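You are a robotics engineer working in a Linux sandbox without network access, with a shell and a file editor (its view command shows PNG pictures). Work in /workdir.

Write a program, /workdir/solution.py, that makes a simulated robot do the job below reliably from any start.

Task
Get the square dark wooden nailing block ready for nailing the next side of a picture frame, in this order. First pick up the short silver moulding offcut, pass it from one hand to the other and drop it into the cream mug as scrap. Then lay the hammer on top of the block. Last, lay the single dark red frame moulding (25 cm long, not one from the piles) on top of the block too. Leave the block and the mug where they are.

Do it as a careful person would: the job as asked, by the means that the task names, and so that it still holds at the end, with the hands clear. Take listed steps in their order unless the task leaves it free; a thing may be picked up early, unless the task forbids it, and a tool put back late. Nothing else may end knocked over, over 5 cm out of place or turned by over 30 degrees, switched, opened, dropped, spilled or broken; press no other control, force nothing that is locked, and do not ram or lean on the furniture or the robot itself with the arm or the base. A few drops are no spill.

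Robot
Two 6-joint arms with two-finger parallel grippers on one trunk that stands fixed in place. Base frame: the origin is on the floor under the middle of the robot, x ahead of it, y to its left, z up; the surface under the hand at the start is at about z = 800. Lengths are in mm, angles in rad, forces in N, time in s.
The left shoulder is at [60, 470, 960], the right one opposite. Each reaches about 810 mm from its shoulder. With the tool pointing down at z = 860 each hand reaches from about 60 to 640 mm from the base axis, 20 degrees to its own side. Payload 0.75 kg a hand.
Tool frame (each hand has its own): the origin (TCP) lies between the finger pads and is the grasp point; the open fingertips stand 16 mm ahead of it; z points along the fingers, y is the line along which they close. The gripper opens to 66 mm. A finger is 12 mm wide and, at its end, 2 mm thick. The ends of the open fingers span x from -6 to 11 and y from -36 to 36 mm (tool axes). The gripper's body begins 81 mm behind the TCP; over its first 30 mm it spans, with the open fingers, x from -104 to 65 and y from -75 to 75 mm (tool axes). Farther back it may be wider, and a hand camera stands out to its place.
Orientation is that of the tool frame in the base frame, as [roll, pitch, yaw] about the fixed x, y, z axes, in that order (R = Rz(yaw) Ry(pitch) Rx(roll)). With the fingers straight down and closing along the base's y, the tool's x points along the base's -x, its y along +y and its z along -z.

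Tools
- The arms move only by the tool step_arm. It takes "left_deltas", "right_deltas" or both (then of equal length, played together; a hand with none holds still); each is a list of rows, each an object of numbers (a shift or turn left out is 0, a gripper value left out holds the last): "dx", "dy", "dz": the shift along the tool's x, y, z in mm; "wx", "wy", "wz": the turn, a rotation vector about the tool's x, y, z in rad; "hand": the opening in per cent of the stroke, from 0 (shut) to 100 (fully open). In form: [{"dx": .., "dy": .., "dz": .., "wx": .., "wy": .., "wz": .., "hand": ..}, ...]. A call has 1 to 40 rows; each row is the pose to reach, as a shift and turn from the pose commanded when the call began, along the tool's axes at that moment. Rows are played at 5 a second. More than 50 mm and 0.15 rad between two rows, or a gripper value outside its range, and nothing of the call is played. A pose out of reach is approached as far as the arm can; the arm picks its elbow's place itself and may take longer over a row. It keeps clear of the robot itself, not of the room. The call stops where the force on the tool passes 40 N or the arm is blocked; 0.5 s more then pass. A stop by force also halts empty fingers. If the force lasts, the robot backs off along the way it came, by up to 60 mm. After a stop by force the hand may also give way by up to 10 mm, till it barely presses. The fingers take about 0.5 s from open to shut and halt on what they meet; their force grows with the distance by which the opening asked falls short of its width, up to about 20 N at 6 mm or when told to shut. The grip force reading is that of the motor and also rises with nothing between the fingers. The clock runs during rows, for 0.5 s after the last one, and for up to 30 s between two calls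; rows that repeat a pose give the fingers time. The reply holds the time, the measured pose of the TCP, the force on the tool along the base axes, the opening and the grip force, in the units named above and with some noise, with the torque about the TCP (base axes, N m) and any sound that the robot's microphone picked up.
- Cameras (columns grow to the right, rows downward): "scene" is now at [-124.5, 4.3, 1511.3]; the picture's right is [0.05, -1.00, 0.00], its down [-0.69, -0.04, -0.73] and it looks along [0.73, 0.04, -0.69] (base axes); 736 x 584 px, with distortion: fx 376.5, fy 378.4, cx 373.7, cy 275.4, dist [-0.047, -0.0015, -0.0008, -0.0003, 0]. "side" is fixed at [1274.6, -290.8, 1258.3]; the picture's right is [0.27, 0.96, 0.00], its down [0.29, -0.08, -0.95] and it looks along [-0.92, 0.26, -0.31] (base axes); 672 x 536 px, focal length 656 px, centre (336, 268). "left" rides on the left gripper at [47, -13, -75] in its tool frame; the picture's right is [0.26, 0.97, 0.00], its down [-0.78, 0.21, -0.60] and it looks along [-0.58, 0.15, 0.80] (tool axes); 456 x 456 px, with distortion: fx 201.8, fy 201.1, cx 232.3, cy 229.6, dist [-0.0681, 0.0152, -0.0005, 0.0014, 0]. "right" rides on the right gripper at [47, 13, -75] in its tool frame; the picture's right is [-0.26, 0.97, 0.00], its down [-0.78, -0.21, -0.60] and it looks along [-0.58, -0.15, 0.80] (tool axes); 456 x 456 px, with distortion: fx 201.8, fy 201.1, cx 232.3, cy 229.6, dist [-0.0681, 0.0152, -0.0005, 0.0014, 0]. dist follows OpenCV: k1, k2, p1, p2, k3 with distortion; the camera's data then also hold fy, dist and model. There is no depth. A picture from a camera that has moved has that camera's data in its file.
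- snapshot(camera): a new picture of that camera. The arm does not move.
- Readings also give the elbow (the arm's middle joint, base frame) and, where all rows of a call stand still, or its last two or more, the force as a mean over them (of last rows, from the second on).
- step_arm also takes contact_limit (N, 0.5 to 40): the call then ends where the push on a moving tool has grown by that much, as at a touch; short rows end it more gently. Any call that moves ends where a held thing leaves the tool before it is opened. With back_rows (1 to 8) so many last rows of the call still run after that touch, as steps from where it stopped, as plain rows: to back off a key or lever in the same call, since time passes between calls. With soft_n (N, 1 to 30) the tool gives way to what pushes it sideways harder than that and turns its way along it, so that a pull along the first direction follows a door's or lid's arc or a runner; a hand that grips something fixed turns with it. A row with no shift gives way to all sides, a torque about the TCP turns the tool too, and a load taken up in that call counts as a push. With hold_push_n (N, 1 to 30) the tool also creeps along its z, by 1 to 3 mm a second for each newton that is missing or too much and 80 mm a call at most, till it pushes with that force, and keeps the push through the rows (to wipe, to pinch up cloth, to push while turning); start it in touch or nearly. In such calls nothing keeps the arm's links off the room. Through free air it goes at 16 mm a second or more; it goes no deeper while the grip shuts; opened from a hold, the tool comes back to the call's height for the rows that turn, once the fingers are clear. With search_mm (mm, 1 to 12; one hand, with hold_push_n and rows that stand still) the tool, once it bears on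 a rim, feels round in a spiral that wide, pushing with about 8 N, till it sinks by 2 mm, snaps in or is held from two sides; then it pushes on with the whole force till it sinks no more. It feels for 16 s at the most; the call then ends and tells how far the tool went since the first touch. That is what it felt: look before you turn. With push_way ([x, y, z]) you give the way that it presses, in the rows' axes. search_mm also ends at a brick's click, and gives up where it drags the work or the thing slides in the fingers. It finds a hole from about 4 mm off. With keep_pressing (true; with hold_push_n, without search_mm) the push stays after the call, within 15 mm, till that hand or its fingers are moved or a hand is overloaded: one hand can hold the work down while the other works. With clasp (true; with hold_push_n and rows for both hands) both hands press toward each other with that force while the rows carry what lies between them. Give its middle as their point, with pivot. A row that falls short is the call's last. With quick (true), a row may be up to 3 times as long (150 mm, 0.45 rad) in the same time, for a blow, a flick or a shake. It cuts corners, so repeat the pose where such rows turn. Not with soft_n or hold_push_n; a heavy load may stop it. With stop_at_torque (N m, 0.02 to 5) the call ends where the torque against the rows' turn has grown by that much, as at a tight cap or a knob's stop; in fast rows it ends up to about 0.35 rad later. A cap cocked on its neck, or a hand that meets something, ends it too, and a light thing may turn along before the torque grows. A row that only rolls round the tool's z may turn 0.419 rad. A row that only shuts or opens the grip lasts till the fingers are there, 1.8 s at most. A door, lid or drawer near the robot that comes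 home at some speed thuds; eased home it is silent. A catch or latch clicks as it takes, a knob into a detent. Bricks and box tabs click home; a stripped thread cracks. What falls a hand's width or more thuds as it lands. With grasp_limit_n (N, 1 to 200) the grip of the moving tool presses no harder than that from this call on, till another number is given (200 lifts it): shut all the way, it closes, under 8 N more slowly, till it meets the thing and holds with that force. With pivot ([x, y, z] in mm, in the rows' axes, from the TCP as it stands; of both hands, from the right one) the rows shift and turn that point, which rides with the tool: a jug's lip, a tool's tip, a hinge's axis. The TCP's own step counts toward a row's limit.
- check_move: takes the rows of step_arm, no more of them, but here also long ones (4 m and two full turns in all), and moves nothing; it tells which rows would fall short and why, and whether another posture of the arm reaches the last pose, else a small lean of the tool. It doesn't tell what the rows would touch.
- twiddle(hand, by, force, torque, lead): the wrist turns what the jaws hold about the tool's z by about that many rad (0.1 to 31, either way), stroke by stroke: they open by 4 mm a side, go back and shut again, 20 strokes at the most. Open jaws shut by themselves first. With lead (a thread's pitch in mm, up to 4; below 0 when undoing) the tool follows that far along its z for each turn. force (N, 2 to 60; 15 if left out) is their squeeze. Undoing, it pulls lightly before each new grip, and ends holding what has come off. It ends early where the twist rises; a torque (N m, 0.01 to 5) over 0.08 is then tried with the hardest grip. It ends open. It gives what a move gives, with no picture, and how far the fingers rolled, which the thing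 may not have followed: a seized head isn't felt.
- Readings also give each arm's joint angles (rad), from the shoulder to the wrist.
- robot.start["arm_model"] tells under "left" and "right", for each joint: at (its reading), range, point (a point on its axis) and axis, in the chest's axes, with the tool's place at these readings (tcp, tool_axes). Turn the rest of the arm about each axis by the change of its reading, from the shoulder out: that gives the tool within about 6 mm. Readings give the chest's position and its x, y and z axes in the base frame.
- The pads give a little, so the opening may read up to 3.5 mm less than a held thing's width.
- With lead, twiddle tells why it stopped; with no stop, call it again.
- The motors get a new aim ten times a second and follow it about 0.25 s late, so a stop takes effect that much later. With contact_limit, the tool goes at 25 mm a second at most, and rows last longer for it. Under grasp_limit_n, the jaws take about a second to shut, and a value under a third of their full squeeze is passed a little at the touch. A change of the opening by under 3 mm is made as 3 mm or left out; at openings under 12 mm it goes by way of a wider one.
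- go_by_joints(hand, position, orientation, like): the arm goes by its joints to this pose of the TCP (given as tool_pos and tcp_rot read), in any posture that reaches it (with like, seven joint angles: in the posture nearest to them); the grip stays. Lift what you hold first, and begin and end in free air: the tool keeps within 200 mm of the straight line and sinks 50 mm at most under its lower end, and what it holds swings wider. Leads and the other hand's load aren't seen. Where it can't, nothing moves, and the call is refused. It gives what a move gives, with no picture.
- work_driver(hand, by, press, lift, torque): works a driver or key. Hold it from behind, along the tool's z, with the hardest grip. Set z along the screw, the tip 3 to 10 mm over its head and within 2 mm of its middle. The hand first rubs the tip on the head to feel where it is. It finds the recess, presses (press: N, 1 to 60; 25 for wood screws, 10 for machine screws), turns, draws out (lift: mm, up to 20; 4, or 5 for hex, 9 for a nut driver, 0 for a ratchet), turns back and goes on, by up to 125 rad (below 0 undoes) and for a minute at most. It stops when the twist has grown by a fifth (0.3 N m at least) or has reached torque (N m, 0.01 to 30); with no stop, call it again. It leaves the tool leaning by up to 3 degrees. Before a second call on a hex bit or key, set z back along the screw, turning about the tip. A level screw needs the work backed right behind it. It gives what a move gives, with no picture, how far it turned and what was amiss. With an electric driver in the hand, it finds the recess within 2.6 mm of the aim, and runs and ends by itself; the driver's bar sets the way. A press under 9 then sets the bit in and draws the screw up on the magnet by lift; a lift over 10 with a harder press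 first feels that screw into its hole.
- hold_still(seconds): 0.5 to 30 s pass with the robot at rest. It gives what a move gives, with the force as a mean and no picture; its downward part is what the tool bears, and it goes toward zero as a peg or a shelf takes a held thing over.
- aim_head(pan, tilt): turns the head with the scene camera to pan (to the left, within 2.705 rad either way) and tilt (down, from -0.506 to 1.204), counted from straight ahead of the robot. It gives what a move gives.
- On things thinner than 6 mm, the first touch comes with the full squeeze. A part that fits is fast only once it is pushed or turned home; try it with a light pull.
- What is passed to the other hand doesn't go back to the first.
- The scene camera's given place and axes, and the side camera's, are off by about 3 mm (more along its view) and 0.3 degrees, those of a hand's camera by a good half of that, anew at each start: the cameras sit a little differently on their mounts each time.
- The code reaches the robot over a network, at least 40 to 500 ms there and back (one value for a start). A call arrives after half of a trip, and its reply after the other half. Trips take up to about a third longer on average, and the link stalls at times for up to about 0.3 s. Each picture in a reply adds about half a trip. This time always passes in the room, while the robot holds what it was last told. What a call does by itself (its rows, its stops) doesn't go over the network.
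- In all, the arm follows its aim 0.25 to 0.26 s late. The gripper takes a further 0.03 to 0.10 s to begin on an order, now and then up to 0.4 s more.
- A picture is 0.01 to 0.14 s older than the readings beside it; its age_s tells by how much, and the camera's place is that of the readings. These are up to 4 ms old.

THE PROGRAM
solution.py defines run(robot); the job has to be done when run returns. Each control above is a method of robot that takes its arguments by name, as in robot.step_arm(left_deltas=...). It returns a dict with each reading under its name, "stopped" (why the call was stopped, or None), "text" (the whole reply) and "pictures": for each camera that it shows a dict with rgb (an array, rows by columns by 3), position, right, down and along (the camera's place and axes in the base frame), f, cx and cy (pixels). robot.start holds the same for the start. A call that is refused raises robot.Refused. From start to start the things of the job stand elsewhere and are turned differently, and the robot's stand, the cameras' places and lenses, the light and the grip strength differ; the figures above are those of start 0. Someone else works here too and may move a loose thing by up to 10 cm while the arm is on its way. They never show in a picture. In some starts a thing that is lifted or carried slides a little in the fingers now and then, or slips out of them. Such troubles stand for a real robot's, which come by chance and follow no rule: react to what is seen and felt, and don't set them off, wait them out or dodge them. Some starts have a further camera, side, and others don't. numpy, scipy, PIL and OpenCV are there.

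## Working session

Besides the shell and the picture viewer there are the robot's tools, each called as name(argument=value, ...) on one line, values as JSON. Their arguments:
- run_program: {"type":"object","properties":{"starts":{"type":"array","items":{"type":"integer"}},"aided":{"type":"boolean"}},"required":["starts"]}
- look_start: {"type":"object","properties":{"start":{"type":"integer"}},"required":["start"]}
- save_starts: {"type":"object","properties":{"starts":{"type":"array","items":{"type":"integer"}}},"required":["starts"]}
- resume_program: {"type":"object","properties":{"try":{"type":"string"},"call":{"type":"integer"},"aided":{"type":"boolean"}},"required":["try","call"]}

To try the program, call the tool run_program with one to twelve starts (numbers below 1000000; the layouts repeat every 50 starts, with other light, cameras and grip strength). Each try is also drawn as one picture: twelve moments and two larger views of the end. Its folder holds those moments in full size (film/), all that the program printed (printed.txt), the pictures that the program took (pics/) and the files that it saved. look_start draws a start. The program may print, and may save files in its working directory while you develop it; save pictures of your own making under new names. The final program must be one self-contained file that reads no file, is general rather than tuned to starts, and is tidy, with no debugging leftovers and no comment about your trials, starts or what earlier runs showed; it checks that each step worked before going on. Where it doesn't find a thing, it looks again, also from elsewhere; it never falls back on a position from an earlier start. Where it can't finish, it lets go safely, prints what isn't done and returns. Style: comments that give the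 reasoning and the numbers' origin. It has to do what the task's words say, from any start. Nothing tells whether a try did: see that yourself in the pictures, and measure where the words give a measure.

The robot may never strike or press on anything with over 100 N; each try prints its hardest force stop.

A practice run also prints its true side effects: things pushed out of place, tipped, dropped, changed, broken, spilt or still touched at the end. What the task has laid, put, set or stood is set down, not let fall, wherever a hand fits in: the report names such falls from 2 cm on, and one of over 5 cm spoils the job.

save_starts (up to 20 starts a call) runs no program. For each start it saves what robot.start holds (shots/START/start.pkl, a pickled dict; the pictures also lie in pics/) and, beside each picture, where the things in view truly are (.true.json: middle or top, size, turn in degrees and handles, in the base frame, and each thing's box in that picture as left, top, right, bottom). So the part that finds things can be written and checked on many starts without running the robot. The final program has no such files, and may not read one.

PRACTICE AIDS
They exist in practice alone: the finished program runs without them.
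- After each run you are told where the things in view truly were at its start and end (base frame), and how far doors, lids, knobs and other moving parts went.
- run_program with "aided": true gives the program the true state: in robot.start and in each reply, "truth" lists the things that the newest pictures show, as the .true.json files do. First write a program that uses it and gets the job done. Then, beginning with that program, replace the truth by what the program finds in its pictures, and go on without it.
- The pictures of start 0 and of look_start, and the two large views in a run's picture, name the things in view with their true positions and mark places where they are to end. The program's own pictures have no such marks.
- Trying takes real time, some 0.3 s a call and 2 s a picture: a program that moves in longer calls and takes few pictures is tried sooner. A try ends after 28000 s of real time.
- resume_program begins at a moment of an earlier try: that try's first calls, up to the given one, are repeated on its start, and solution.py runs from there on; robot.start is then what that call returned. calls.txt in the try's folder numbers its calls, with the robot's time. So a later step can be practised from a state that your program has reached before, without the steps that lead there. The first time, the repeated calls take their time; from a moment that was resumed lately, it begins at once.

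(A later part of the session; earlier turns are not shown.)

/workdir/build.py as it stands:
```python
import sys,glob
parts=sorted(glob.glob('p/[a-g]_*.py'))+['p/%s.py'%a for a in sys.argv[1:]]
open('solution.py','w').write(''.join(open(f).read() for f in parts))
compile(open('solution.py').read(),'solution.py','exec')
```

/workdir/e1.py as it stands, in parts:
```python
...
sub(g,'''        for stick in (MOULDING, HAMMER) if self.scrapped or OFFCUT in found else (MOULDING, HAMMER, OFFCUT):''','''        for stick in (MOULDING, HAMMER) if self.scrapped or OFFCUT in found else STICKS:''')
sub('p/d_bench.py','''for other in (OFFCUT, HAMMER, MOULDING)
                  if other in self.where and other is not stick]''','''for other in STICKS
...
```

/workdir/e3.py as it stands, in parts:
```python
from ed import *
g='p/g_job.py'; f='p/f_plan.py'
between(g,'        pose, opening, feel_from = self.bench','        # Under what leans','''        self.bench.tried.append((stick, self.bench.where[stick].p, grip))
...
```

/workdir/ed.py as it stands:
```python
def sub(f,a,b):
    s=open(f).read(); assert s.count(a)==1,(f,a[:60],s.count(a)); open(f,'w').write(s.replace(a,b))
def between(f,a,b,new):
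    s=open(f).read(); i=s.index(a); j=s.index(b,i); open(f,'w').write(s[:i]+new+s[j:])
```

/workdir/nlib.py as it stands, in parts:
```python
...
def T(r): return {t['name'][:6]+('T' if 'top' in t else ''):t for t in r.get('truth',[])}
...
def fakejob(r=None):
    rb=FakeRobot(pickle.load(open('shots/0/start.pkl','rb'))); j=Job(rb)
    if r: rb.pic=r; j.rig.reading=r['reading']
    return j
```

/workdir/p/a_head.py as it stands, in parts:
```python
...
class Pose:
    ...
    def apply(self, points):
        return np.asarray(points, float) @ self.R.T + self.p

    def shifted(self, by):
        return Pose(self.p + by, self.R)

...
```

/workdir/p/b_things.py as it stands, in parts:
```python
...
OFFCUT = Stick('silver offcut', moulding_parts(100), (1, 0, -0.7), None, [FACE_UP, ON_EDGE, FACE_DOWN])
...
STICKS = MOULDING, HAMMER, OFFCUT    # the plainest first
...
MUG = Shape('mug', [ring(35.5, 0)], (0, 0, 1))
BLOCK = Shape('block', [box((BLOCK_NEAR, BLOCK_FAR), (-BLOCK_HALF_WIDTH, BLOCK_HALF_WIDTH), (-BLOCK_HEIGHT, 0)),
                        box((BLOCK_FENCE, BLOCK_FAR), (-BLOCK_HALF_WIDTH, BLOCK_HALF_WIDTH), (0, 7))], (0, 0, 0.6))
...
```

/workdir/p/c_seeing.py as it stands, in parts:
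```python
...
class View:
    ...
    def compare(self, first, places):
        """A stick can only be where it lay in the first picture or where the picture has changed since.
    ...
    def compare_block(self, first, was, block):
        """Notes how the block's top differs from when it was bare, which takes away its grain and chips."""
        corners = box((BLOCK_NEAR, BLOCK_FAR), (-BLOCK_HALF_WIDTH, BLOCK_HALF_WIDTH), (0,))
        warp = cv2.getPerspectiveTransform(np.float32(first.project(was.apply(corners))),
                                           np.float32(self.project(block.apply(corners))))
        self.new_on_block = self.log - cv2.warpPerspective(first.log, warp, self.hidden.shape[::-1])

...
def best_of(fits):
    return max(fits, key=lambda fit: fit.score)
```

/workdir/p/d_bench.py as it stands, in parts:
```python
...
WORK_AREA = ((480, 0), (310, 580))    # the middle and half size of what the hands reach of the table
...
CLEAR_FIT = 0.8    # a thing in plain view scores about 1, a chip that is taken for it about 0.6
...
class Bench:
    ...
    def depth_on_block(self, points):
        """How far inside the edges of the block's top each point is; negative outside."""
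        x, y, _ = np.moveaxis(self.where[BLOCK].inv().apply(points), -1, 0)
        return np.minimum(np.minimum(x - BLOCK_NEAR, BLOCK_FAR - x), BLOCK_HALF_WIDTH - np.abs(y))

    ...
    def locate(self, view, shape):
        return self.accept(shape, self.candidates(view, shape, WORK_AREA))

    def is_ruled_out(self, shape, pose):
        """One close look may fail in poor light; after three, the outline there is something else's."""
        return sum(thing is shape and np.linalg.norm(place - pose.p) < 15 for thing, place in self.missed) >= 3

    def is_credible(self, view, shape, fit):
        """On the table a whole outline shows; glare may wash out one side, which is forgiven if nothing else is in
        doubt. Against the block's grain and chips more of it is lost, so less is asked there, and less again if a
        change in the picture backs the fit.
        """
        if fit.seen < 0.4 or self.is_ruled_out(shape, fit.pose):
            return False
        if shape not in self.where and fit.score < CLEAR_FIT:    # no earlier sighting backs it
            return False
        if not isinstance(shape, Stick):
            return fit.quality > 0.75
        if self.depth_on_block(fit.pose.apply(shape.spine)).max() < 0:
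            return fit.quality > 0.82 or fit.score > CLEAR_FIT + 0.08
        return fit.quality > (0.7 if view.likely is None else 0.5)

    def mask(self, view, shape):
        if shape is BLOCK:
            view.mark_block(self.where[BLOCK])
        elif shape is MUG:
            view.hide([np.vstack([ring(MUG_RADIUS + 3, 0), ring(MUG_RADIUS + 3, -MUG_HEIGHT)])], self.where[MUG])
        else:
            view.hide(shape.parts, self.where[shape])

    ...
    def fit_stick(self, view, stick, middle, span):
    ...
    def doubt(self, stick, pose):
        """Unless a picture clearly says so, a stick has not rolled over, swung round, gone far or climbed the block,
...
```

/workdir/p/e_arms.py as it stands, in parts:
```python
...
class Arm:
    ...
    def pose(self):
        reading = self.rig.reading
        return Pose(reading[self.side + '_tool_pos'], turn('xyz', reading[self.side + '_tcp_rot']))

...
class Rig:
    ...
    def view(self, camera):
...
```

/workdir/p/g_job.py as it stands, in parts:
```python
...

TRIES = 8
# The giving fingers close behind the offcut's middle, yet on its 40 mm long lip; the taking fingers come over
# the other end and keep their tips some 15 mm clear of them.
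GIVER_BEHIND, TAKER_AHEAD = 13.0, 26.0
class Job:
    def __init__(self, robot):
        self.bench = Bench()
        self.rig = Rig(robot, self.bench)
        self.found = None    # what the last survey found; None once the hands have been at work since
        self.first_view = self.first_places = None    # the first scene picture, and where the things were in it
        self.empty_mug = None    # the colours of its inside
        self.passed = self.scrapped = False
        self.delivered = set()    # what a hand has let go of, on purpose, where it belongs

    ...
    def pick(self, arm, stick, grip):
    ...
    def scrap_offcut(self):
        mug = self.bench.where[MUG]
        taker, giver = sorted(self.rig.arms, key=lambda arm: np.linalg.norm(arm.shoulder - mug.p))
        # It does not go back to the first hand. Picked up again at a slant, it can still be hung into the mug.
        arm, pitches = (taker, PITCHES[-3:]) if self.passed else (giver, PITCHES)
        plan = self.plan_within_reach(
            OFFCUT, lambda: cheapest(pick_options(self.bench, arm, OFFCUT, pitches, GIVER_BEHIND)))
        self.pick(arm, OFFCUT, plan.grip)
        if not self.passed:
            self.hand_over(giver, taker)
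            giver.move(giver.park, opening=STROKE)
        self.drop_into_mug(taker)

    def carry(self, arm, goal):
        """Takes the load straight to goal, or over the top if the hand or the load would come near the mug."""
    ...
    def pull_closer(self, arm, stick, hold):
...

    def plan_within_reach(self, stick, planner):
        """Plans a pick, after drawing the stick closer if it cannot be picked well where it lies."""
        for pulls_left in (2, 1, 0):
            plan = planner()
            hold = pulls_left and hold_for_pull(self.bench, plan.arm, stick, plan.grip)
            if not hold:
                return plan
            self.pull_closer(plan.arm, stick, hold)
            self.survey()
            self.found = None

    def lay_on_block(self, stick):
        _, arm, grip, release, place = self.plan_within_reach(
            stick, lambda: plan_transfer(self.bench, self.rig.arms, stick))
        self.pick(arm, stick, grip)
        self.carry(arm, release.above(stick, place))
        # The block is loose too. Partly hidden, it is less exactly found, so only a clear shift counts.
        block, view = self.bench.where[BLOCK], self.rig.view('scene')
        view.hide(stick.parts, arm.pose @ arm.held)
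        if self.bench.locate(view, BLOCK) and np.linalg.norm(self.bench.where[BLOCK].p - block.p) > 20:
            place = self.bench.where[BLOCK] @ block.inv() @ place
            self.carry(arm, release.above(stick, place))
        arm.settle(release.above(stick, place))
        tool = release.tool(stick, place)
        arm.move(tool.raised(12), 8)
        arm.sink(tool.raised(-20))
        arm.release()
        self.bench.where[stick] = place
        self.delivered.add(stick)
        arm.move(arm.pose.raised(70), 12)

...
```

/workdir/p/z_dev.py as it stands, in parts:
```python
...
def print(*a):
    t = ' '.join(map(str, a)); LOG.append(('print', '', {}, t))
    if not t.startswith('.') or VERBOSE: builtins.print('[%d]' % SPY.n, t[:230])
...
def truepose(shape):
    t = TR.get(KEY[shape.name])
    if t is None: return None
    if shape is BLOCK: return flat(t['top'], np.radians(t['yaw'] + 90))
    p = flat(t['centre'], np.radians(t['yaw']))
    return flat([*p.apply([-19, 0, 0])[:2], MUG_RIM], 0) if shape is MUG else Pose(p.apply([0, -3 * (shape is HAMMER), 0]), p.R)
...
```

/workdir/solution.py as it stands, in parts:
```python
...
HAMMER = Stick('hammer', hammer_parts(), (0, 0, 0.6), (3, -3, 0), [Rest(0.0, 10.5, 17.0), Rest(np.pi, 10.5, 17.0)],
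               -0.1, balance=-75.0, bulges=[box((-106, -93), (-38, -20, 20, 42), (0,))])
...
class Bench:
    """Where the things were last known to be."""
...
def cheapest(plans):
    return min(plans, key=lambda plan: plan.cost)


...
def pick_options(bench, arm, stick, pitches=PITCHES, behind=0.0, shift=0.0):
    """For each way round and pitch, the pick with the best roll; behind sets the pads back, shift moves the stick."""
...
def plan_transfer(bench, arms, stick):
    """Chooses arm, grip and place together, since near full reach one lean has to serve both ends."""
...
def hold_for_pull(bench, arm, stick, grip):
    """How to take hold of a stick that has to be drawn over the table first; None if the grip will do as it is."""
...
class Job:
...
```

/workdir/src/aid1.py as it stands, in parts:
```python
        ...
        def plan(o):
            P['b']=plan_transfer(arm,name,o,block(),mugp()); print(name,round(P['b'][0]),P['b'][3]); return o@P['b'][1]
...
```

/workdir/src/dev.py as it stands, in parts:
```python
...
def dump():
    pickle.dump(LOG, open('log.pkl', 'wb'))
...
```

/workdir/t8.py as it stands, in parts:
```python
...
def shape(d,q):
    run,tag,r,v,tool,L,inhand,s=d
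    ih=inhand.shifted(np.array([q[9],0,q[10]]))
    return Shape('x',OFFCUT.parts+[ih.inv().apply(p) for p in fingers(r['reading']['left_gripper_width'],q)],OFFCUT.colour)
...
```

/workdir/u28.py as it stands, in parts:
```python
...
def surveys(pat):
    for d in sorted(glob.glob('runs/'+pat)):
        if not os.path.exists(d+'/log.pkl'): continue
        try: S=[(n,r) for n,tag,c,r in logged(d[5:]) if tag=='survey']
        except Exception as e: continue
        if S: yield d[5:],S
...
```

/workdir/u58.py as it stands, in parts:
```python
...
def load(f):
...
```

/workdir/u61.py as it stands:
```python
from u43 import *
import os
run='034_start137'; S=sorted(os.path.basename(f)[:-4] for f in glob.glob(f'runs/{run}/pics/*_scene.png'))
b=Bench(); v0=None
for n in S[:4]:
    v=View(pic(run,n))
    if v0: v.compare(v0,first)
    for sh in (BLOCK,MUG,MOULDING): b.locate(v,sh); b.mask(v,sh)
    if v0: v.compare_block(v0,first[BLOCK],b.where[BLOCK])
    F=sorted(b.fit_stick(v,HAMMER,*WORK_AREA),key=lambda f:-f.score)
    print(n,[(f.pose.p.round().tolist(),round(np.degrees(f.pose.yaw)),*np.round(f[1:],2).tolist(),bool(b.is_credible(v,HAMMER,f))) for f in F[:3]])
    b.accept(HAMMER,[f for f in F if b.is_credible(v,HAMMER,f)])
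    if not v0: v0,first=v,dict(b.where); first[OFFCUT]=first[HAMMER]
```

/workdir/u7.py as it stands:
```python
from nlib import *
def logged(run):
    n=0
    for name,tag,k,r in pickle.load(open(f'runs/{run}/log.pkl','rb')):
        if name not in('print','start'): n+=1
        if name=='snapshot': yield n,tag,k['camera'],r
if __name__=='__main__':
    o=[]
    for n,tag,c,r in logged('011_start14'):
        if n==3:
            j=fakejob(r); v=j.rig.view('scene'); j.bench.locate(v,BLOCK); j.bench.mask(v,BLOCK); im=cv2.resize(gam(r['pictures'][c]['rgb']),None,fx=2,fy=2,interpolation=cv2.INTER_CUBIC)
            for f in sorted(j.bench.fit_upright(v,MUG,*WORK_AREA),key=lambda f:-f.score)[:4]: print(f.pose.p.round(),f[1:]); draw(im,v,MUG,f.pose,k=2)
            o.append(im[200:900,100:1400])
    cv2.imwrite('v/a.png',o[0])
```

```bash
cd /workdir && cat > u62.py <<'E'
# later surveys (with the change mask): best true fit and best false fit on the table
from u28 import *
rows=[]; k=0
for run,S in surveys('0[12]*'):
    if run<'016': continue
    k+=1
    if k%2!=int(sys.argv[1]): continue
    TR=T(S[0][1]); SH=(BLOCK,MUG,*STICKS)
    if any(truepose(s,TR) is None for s in SH): continue
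    j=fakejob(S[0][1]); v0=j.rig.view('scene'); b=j.bench
    if not b.locate(v0,BLOCK): continue
    first={s:truepose(s,TR) for s in SH}; first[BLOCK]=b.where[BLOCK]; b.where.update(first)
    if max(first[s].p[2] for s in STICKS)>825: continue
    for n,r in S[1:]:
        TR.update(T(r)); t={s:truepose(s,TR) for s in SH}
        j.rig.robot.pic=r; j.rig.reading=r['reading']; v=j.rig.view('scene'); v.compare(v0,first)
        if not all(b.locate(v,s) and not b.mask(v,s) for s in (BLOCK,MUG)): continue
        v.compare_block(v0,first[BLOCK],b.where[BLOCK])
        for s in STICKS:
            if s is OFFCUT and np.linalg.norm((t[s].p-t[MUG].p)[:2])<60: b.where.pop(s,None); continue
            if t[s].p[2]>825: b.carried.add(s); b.where[s]=t[s].shifted((6,-6,0))
            F=[f for f in b.fit_stick(v,s,*WORK_AREA) if f.seen>0.4]; d=lambda f:np.linalg.norm((f.pose.p-t[s].p)[:2])
            good=[f for f in F if d(f)<60]; bad=[f for f in F if d(f)>100 and f.quality>0.6 and b.depth_on_block(f.pose.apply(s.spine)).max()<0]
            g=best_of(good) if good else None; w=best_of(bad) if bad else None
            rows.append((run,n,s.name,round(t[s].p[2]),g and (round(g.quality,2),round(g.score,2)),w and (round(w.quality,2),round(w.score,2),w.pose.p[:2].round().tolist())))
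            if g: b.where[s]=g.pose; b.mask(v,s)
pickle.dump(rows,open(f'v/later{sys.argv[1]}.pkl','wb'))
E
export OMP_NUM_THREADS=1 OPENBLAS_NUM_THREADS=1; (python u62.py 0 & python u62.py 1; wait) 2>&1 | tail -5; cat > u63.py <<'E'
import pickle
R=sum((pickle.load(open(f'v/later{i}.pkl','rb')) for i in (0,1)),[]); print(len(R))
f=lambda r:str(r).replace('np.float32','').replace('np.float64','')
print('false'); [print(f(r)) for r in sorted([r for r in R if r[5]],key=lambda r:-r[5][1])[:14]]
print('true on table, low'); [print(f(r)) for r in sorted([r for r in R if r[3]<825],key=lambda r:r[4][0] if r[4] else 0)[:8]]
print('true on block, low'); [print(f(r)) for r in sorted([r for r in R if r[3]>825],key=lambda r:r[4][1] if r[4] else 0)[:6]]
E
python u63.py
```

```text
Still running in the background as job /tmp/bash_jobs.1000/d8e76baba358 (pid 14667).
```

```bash
cat /tmp/bash_jobs.1000/d8e76baba358/stdout /tmp/bash_jobs.1000/d8e76baba358/stderr
```

```text
590
false
('016_start25', 200, 'red moulding', 849, ((0.7), (0.39)), ((0.97), (0.88), [782.0, -518.0]))
('016_start25', 221, 'red moulding', 849, ((0.6), (0.38)), ((0.97), (0.87), [781.0, -518.0]))
('016_start25', 192, 'red moulding', 849, ((0.67), (0.21)), ((0.96), (0.86), [781.0, -517.0]))
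('016_start25', 213, 'red moulding', 849, ((0.72), (0.55)), ((0.97), (0.86), [782.0, -518.0]))
('016_start25', 208, 'red moulding', 849, ((0.64), (0.54)), ((0.95), (0.85), [781.0, -517.0]))
('016_start25', 229, 'red moulding', 849, ((0.72), (0.38)), ((0.95), (0.85), [781.0, -517.0]))
('017_start39', 62, 'hammer', 810, ((0.98), (1.2)), ((0.84), (0.8), [475.0, -247.0]))
('017_start87', 107, 'hammer', 811, ((0.92), (1.14)), ((0.66), (0.71), [565.0, -156.0]))
('024_start119', 75, 'hammer', 810, ((0.97), (1.19)), ((0.61), (0.68), [568.0, -272.0]))
('016_start25', 99, 'red moulding', 809, ((1.0), (1.24)), ((0.84), (0.61), [789.0, -522.0]))
('016_start25', 221, 'hammer', 839, None, ((0.64), (0.59), [636.0, -510.0]))
('016_start25', 161, 'red moulding', 809, ((0.97), (1.2)), ((0.81), (0.57), [781.0, -522.0]))
('019_start60', 26, 'red moulding', 809, ((1.0), (1.24)), ((0.77), (0.55), [500.0, -153.0]))
('020_start80', 36, 'red moulding', 809, ((1.0), (0.95)), ((0.65), (0.54), [405.0, 67.0]))
true on table, low
('018_start64', 58, 'silver offcut', 9, None, None)
('018_start64', 70, 'silver offcut', 9, None, None)
('018_start64', 83, 'silver offcut', 9, None, None)
('018_start64', 97, 'silver offcut', 9, None, None)
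('018_start64', 109, 'silver offcut', 9, None, None)
('018_start64', 118, 'silver offcut', 9, None, None)
('023_start56', 55, 'silver offcut', 9, None, ((0.68), (0.02), [547.0, -337.0]))
('023_start56', 60, 'silver offcut', 9, None, ((0.64), (0.04), [554.0, -314.0]))
true on block, low
('016_start25', 192, 'hammer', 839, None, None)
('016_start25', 213, 'hammer', 839, None, None)
('016_start25', 221, 'hammer', 839, None, ((0.64), (0.59), [636.0, -510.0]))
('016_start25', 229, 'hammer', 839, None, None)
('016_start25', 192, 'red moulding', 849, ((0.67), (0.21)), ((0.96), (0.86), [781.0, -517.0]))
('016_start25', 221, 'red moulding', 849, ((0.6), (0.38)), ((0.97), (0.87), [781.0, -518.0]))
```

```bash
cd /workdir && python - <<'E'
from ed import *
f='p/d_bench.py'
between(f,"    def is_credible(","    def mask(self, view, shape)",'''    def is_credible(self, view, shape, fit):
        """On the table a whole outline shows; glare may wash out one side, which is forgiven if nothing else is in
        doubt. Against the block's grain and chips more of it is lost, so less is asked there. Less again is asked
        wherever the comparison with the first picture backs the fit.
        """
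        if fit.seen < 0.4 or self.is_ruled_out(shape, fit.pose):
            return False
        if shape not in self.where and fit.score < CLEAR_FIT:    # no earlier sighting backs it
            return False
        if not isinstance(shape, Stick):
            return fit.quality > 0.75
        backed = view.likely is not None
        if self.depth_on_block(fit.pose.apply(shape.spine)).max() < 0:
            return fit.quality > (0.7 if backed else 0.82) or fit.score > 0.88
        return fit.quality > (0.5 if backed else 0.7)

''')
f='p/g_job.py'
sub(f,"TRIES = 8\n","TRIES = 10    # for each step; drawing a stick closer counts as one\n")
sub(f,"        self.delivered = set()","        self.pulls = 0    # since the last pick\n        self.delivered = set()")
sub(f,"""        plan = self.plan_within_reach(
            OFFCUT, lambda: cheapest(pick_options(self.bench, arm, OFFCUT, pitches, GIVER_BEHIND)))
        self.pick(arm, OFFCUT, plan.grip)
""","""        grip = cheapest(pick_options(self.bench, arm, OFFCUT, pitches, GIVER_BEHIND)).grip
        if self.pull_if_needed(arm, OFFCUT, grip):
            return
        self.pick(arm, OFFCUT, grip)
""")
between(f,"    def plan_within_reach(","        self.pick(arm, stick, grip)\n        self.carry(",'''    def pull_if_needed(self, arm, stick, grip):
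        """Draws the stick closer, twice at most, if it cannot be picked well where it lies; returns whether it has."""
        hold = self.pulls < 2 and hold_for_pull(self.bench, arm, stick, grip)
        if hold:
            self.pull_closer(arm, stick, hold)
        self.pulls = self.pulls + 1 if hold else 0
        return bool(hold)

    def lay_on_block(self, stick):
        _, arm, grip, release, place = plan_transfer(self.bench, self.rig.arms, stick)
        if self.pull_if_needed(arm, stick, grip):
            return
''')
E
python build.py; awk 'length>120' solution.py | wc -l; diff old/solution_032.py solution.py; python u61.py
```

```text
0
538,539c538,539
<         doubt. Against the block's grain and chips more of it is lost, so less is asked there, and less again if a
<         change in the picture backs the fit.
---
>         doubt. Against the block's grain and chips more of it is lost, so less is asked there. Less again is asked
>         wherever the comparison with the first picture backs the fit.
546a547
>         backed = view.likely is not None
548,549c549,550
<             return fit.quality > 0.82 or fit.score > CLEAR_FIT + 0.08
<         return fit.quality > (0.7 if view.likely is None else 0.5)
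---
>             return fit.quality > (0.7 if backed else 0.82) or fit.score > 0.88
>         return fit.quality > (0.5 if backed else 0.7)
1032c1033
< TRIES = 8
---
> TRIES = 10    # for each step; drawing a stick closer counts as one
1045a1047
>         self.pulls = 0    # since the last pick
1069,1071c1071,1076
<             if self.bench.locate(view, stick):
<                 self.bench.mask(view, stick)
<                 found.add(stick)
---
>             if not self.bench.locate(view, stick):
>                 if self.first_view:
>                     continue
>                 self.look_around(stick, [BLOCK, MUG, *found])    # the work begins only once every place is known
>             self.bench.mask(view, stick)
>             found.add(stick)
1073c1078
<         if not self.first_view and len(found) == len(STICKS):
---
>         if not self.first_view:
1330,1332c1335,1338
<         plan = self.plan_within_reach(
<             OFFCUT, lambda: cheapest(pick_options(self.bench, arm, OFFCUT, pitches, GIVER_BEHIND)))
<         self.pick(arm, OFFCUT, plan.grip)
---
>         grip = cheapest(pick_options(self.bench, arm, OFFCUT, pitches, GIVER_BEHIND)).grip
>         if self.pull_if_needed(arm, OFFCUT, grip):
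>             return
>         self.pick(arm, OFFCUT, grip)
1345c1351,1352
<         if min(map(gap, arm.path(arm.pose, goal, 20))) < min(20, gap(arm.pose) - 2, gap(goal) - 2):
---
>         # A way that is no nearer than its ends is safe, unless these are already within the mug's margin.
>         if min(map(gap, arm.path(arm.pose, goal, 20))) < np.clip(min(gap(arm.pose), gap(goal)) - 2, 0, 20):
1367,1376c1374,1380
<     def plan_within_reach(self, stick, planner):
<         """Plans a pick, after drawing the stick closer if it cannot be picked well where it lies."""
<         for pulls_left in (2, 1, 0):
<             plan = planner()
<             hold = pulls_left and hold_for_pull(self.bench, plan.arm, stick, plan.grip)
<             if not hold:
<                 return plan
<             self.pull_closer(plan.arm, stick, hold)
<             self.survey()
<             self.found = None
---
>     def pull_if_needed(self, arm, stick, grip):
>         """Draws the stick closer, twice at most, if it cannot be picked well where it lies; returns whether it has."""
>         hold = self.pulls < 2 and hold_for_pull(self.bench, arm, stick, grip)
>         if hold:
>             self.pull_closer(arm, stick, hold)
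>         self.pulls = self.pulls + 1 if hold else 0
>         return bool(hold)
1379,1380c1383,1385
<         _, arm, grip, release, place = self.plan_within_reach(
<             stick, lambda: plan_transfer(self.bench, self.rig.arms, stick))
---
>         _, arm, grip, release, place = plan_transfer(self.bench, self.rig.arms, stick)
>         if self.pull_if_needed(arm, stick, grip):
>             return
116_scene [([623.0, -264.0, 810.0], -30, 0.96, 0.48, 0.86, True), ([623.0, -264.0, 810.0], -30, 0.96, 0.47, 0.82, True), ([596.0, -262.0, 810.0], -31, 0.75, 0.41, 0.73, False)]
136_scene [([592.0, -315.0, 810.0], -32, 0.76, 0.75, 0.85, True), ([592.0, -315.0, 810.0], -32, 0.76, 0.75, 0.85, True), ([590.0, -313.0, 810.0], -32, 0.76, 0.75, 0.81, True)]
142_scene [([592.0, -315.0, 810.0], -32, 0.77, 0.75, 0.85, True), ([592.0, -315.0, 810.0], -32, 0.77, 0.75, 0.85, True), ([590.0, -313.0, 810.0], -32, 0.77, 0.74, 0.81, True)]
145_scene [([584.0, -324.0, 810.0], -32, 0.67, 0.8, 0.77, False), ([584.0, -324.0, 810.0], -32, 0.67, 0.8, 0.77, False), ([560.0, -310.0, 810.0], -33, 0.65, 0.75, 0.74, False)]
```

```bash
cd /workdir && cp -r p old/p_035 && cat > p/z_miss.py <<'E'

# dev only: the first survey misses one stick
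_locate = Bench.locate; MISSED = []
def locate(b, view, shape):
    want = HAMMER if b.where.get(MUG) is not None and b.where[MUG].p[1] > -300 else OFFCUT
    if shape is want and not MISSED:
        MISSED.append(1); print('staged miss', shape.name); return False
    return _locate(b, view, shape)
Bench.locate = locate
_around = Job.look_around
def around(j, shape, known):
    _around(j, shape, known); print('found', shape.name, j.bench.where[shape].p.round(), j.rig.reading['t'])
Job.look_around = around
E
python build.py z_miss; tail -3 solution.py
```

```text
def around(j, shape, known):
    _around(j, shape, known); print('found', shape.name, j.bench.where[shape].p.round(), j.rig.reading['t'])
Job.look_around = around
```

run_program(starts=[287,315], aided=true)

```text
start 287: the program ran to its end; ended at 269 s after 132 calls; force stops 0; side effects: none; picture: runs/035_start287/film.png
truly, at the start (base frame, mm): silver moulding offcut middle [373.0, 480.0, 809.0], turned 126.0 degrees; mug middle [433.0, -196.0, 847.0], turned 175.0 degrees; hammer middle [686.0, -232.0, 810.0], turned -29.0 degrees; nailing block top [522.0, 100.0, 830.0], turned -91.0 degrees; twenty-five centimetre red frame moulding middle [593.0, 311.0, 809.0], turned 177.0 degrees; nailing block middle [530.0, 100.0, 818.0], turned -90.0 degrees
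truly, at the end (base frame, mm): silver moulding offcut middle [446.0, -188.0, 837.0], turned -51.0 degrees; mug middle [433.0, -196.0, 847.0], turned 175.0 degrees; hammer middle [530.0, 65.0, 844.0], turned 15.0 degrees; nailing block top [522.0, 100.0, 830.0], turned -91.0 degrees; twenty-five centimetre red frame moulding middle [498.0, 135.0, 839.0], turned -167.0 degrees; drill speed switch middle [423.0, -487.0, 826.0], slid to 0.0 (shut 0.0, open 10.0); charcoal picture frame middle [294.0, -574.0, 827.0], turned -92.0 degrees; cordless drill middle [423.0, -560.0, 825.0], turned -3.0 degrees; black picture frame middle [292.0, -572.0, 809.0], turned -90.0 degrees; drill trigger middle [448.0, -557.0, 825.0], slid to -0.0 (shut 0.0, open 8.0); drill clutch ring middle [487.0, -518.0, 825.0], turned to -0.0 degrees (shut 0.0, open 288.0); rear battery catch middle [386.0, -649.0, 826.0], turned to -0.0 degrees (shut 0.0, open 10.0); drill battery middle [414.0, -649.0, 825.0], turned -3.0 degrees; drill chuck middle [520.0, -520.0, 824.0], turned to -0.0 degrees (shut 0.0, open 360.0); bronze water bottle middle [555.0, -742.0, 919.0], turned -90.0 degrees; black spacer strip middle [566.0, -620.0, 803.0], turned -161.0 degrees
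truly, parts that move: drill speed switch slides from 0 (shut) to 10 (open) mm: 0 at the start, 0 to 0 on the way, 0 at the end; drill trigger slides from 0 (shut) to 8 (open) mm: -0 at the start, -0 to -0 on the way, -0 at the end; drill clutch ring turns from 0 (shut) to 288 (open) degrees: -0 at the start, -0 to -0 on the way, -0 at the end; rear battery catch turns from 0 (shut) to 10 (open) degrees: -0 at the start, -0 to -0 on the way, -0 at the end; drill chuck turns from 0 (shut) to 360 (open) degrees: -0 at the start, -0 to -0 on the way, -0 at the end; front clamp screw turns from 0 (shut) to 1440 (open) degrees: 0 at the start, 0 to 0 on the way, 0 at the end; blue mini drawer slides from 0 (shut) to 88 (open) mm: -0 at the start, -0 to -0 on the way, -0 at the end; front clamp jaw slides from 0 (shut) to 12 (open) mm: 0 at the start, 0 to 0 on the way, 0 at the end
staged miss hammer
found hammer [ 692. -246.  810.] 24.6
Done.

start 315: the program ran to its end; ended at 299 s after 160 calls; force stops 0; side effects: none; picture: runs/035_start315/film.png
truly, at the start (base frame, mm): silver moulding offcut middle [276.0, 420.0, 809.0], turned -159.0 degrees; mug middle [314.0, -361.0, 847.0], turned -73.0 degrees; hammer middle [653.0, -170.0, 810.0], turned -84.0 degrees; nailing block top [522.0, 100.0, 830.0], turned -91.0 degrees; twenty-five centimetre red frame moulding middle [393.0, 372.0, 809.0], turned -77.0 degrees; nailing block middle [530.0, 100.0, 818.0], turned -90.0 degrees
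truly, at the end (base frame, mm): silver moulding offcut middle [301.0, -350.0, 838.0], turned 41.0 degrees; mug middle [314.0, -361.0, 847.0], turned -73.0 degrees; hammer middle [455.0, 27.0, 840.0], turned -163.0 degrees; nailing block top [521.0, 98.0, 830.0], turned -91.0 degrees; twenty-five centimetre red frame moulding middle [502.0, 146.0, 839.0], turned 18.0 degrees; drill speed switch middle [423.0, -487.0, 826.0], slid to 0.0 (shut 0.0, open 10.0); charcoal picture frame middle [294.0, -574.0, 827.0], turned -92.0 degrees; cordless drill middle [423.0, -560.0, 825.0], turned -3.0 degrees; black picture frame middle [292.0, -572.0, 809.0], turned -90.0 degrees; drill trigger middle [448.0, -558.0, 825.0], slid to -0.0 (shut 0.0, open 8.0); drill clutch ring middle [487.0, -518.0, 825.0], turned to -0.0 degrees (shut 0.0, open 288.0); rear battery catch middle [385.0, -649.0, 826.0], turned to -0.0 degrees (shut 0.0, open 10.0); drill chuck middle [520.0, -520.0, 824.0], turned to -0.0 degrees (shut 0.0, open 360.0); drill battery middle [414.0, -649.0, 825.0], turned -3.0 degrees; black spacer strip middle [566.0, -621.0, 803.0], turned -161.0 degrees; bronze water bottle middle [555.0, -742.0, 919.0], turned -90.0 degrees
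truly, parts that move: drill speed switch slides from 0 (shut) to 10 (open) mm: 0 at the start, 0 to 0 on the way, 0 at the end; drill trigger slides from 0 (shut) to 8 (open) mm: -0 at the start, -0 to -0 on the way, -0 at the end; drill clutch ring turns from 0 (shut) to 288 (open) degrees: -0 at the start, -0 to -0 on the way, -0 at the end; rear battery catch turns from 0 (shut) to 10 (open) degrees: -0 at the start, -0 to -0 on the way, -0 at the end; drill chuck turns from 0 (shut) to 360 (open) degrees: -0 at the start, -0 to -0 on the way, -0 at the end; red mini drawer slides from 0 (shut) to 88 (open) mm: 0 at the start, 0 to 0 on the way, 0 at the end; green mini drawer slides from 0 (shut) to 88 (open) mm: -0 at the start, -0 to -0 on the way, -0 at the end
staged miss silver offcut
found silver offcut [281. 419. 809.] 23.8
Setback: the silver offcut has been moved.
Done.
```

```bash
cd /workdir && python build.py && grep -c -E "truth|staged|MODEL" solution.py; cp solution.py old/solution_036.py
```

```text
0
```

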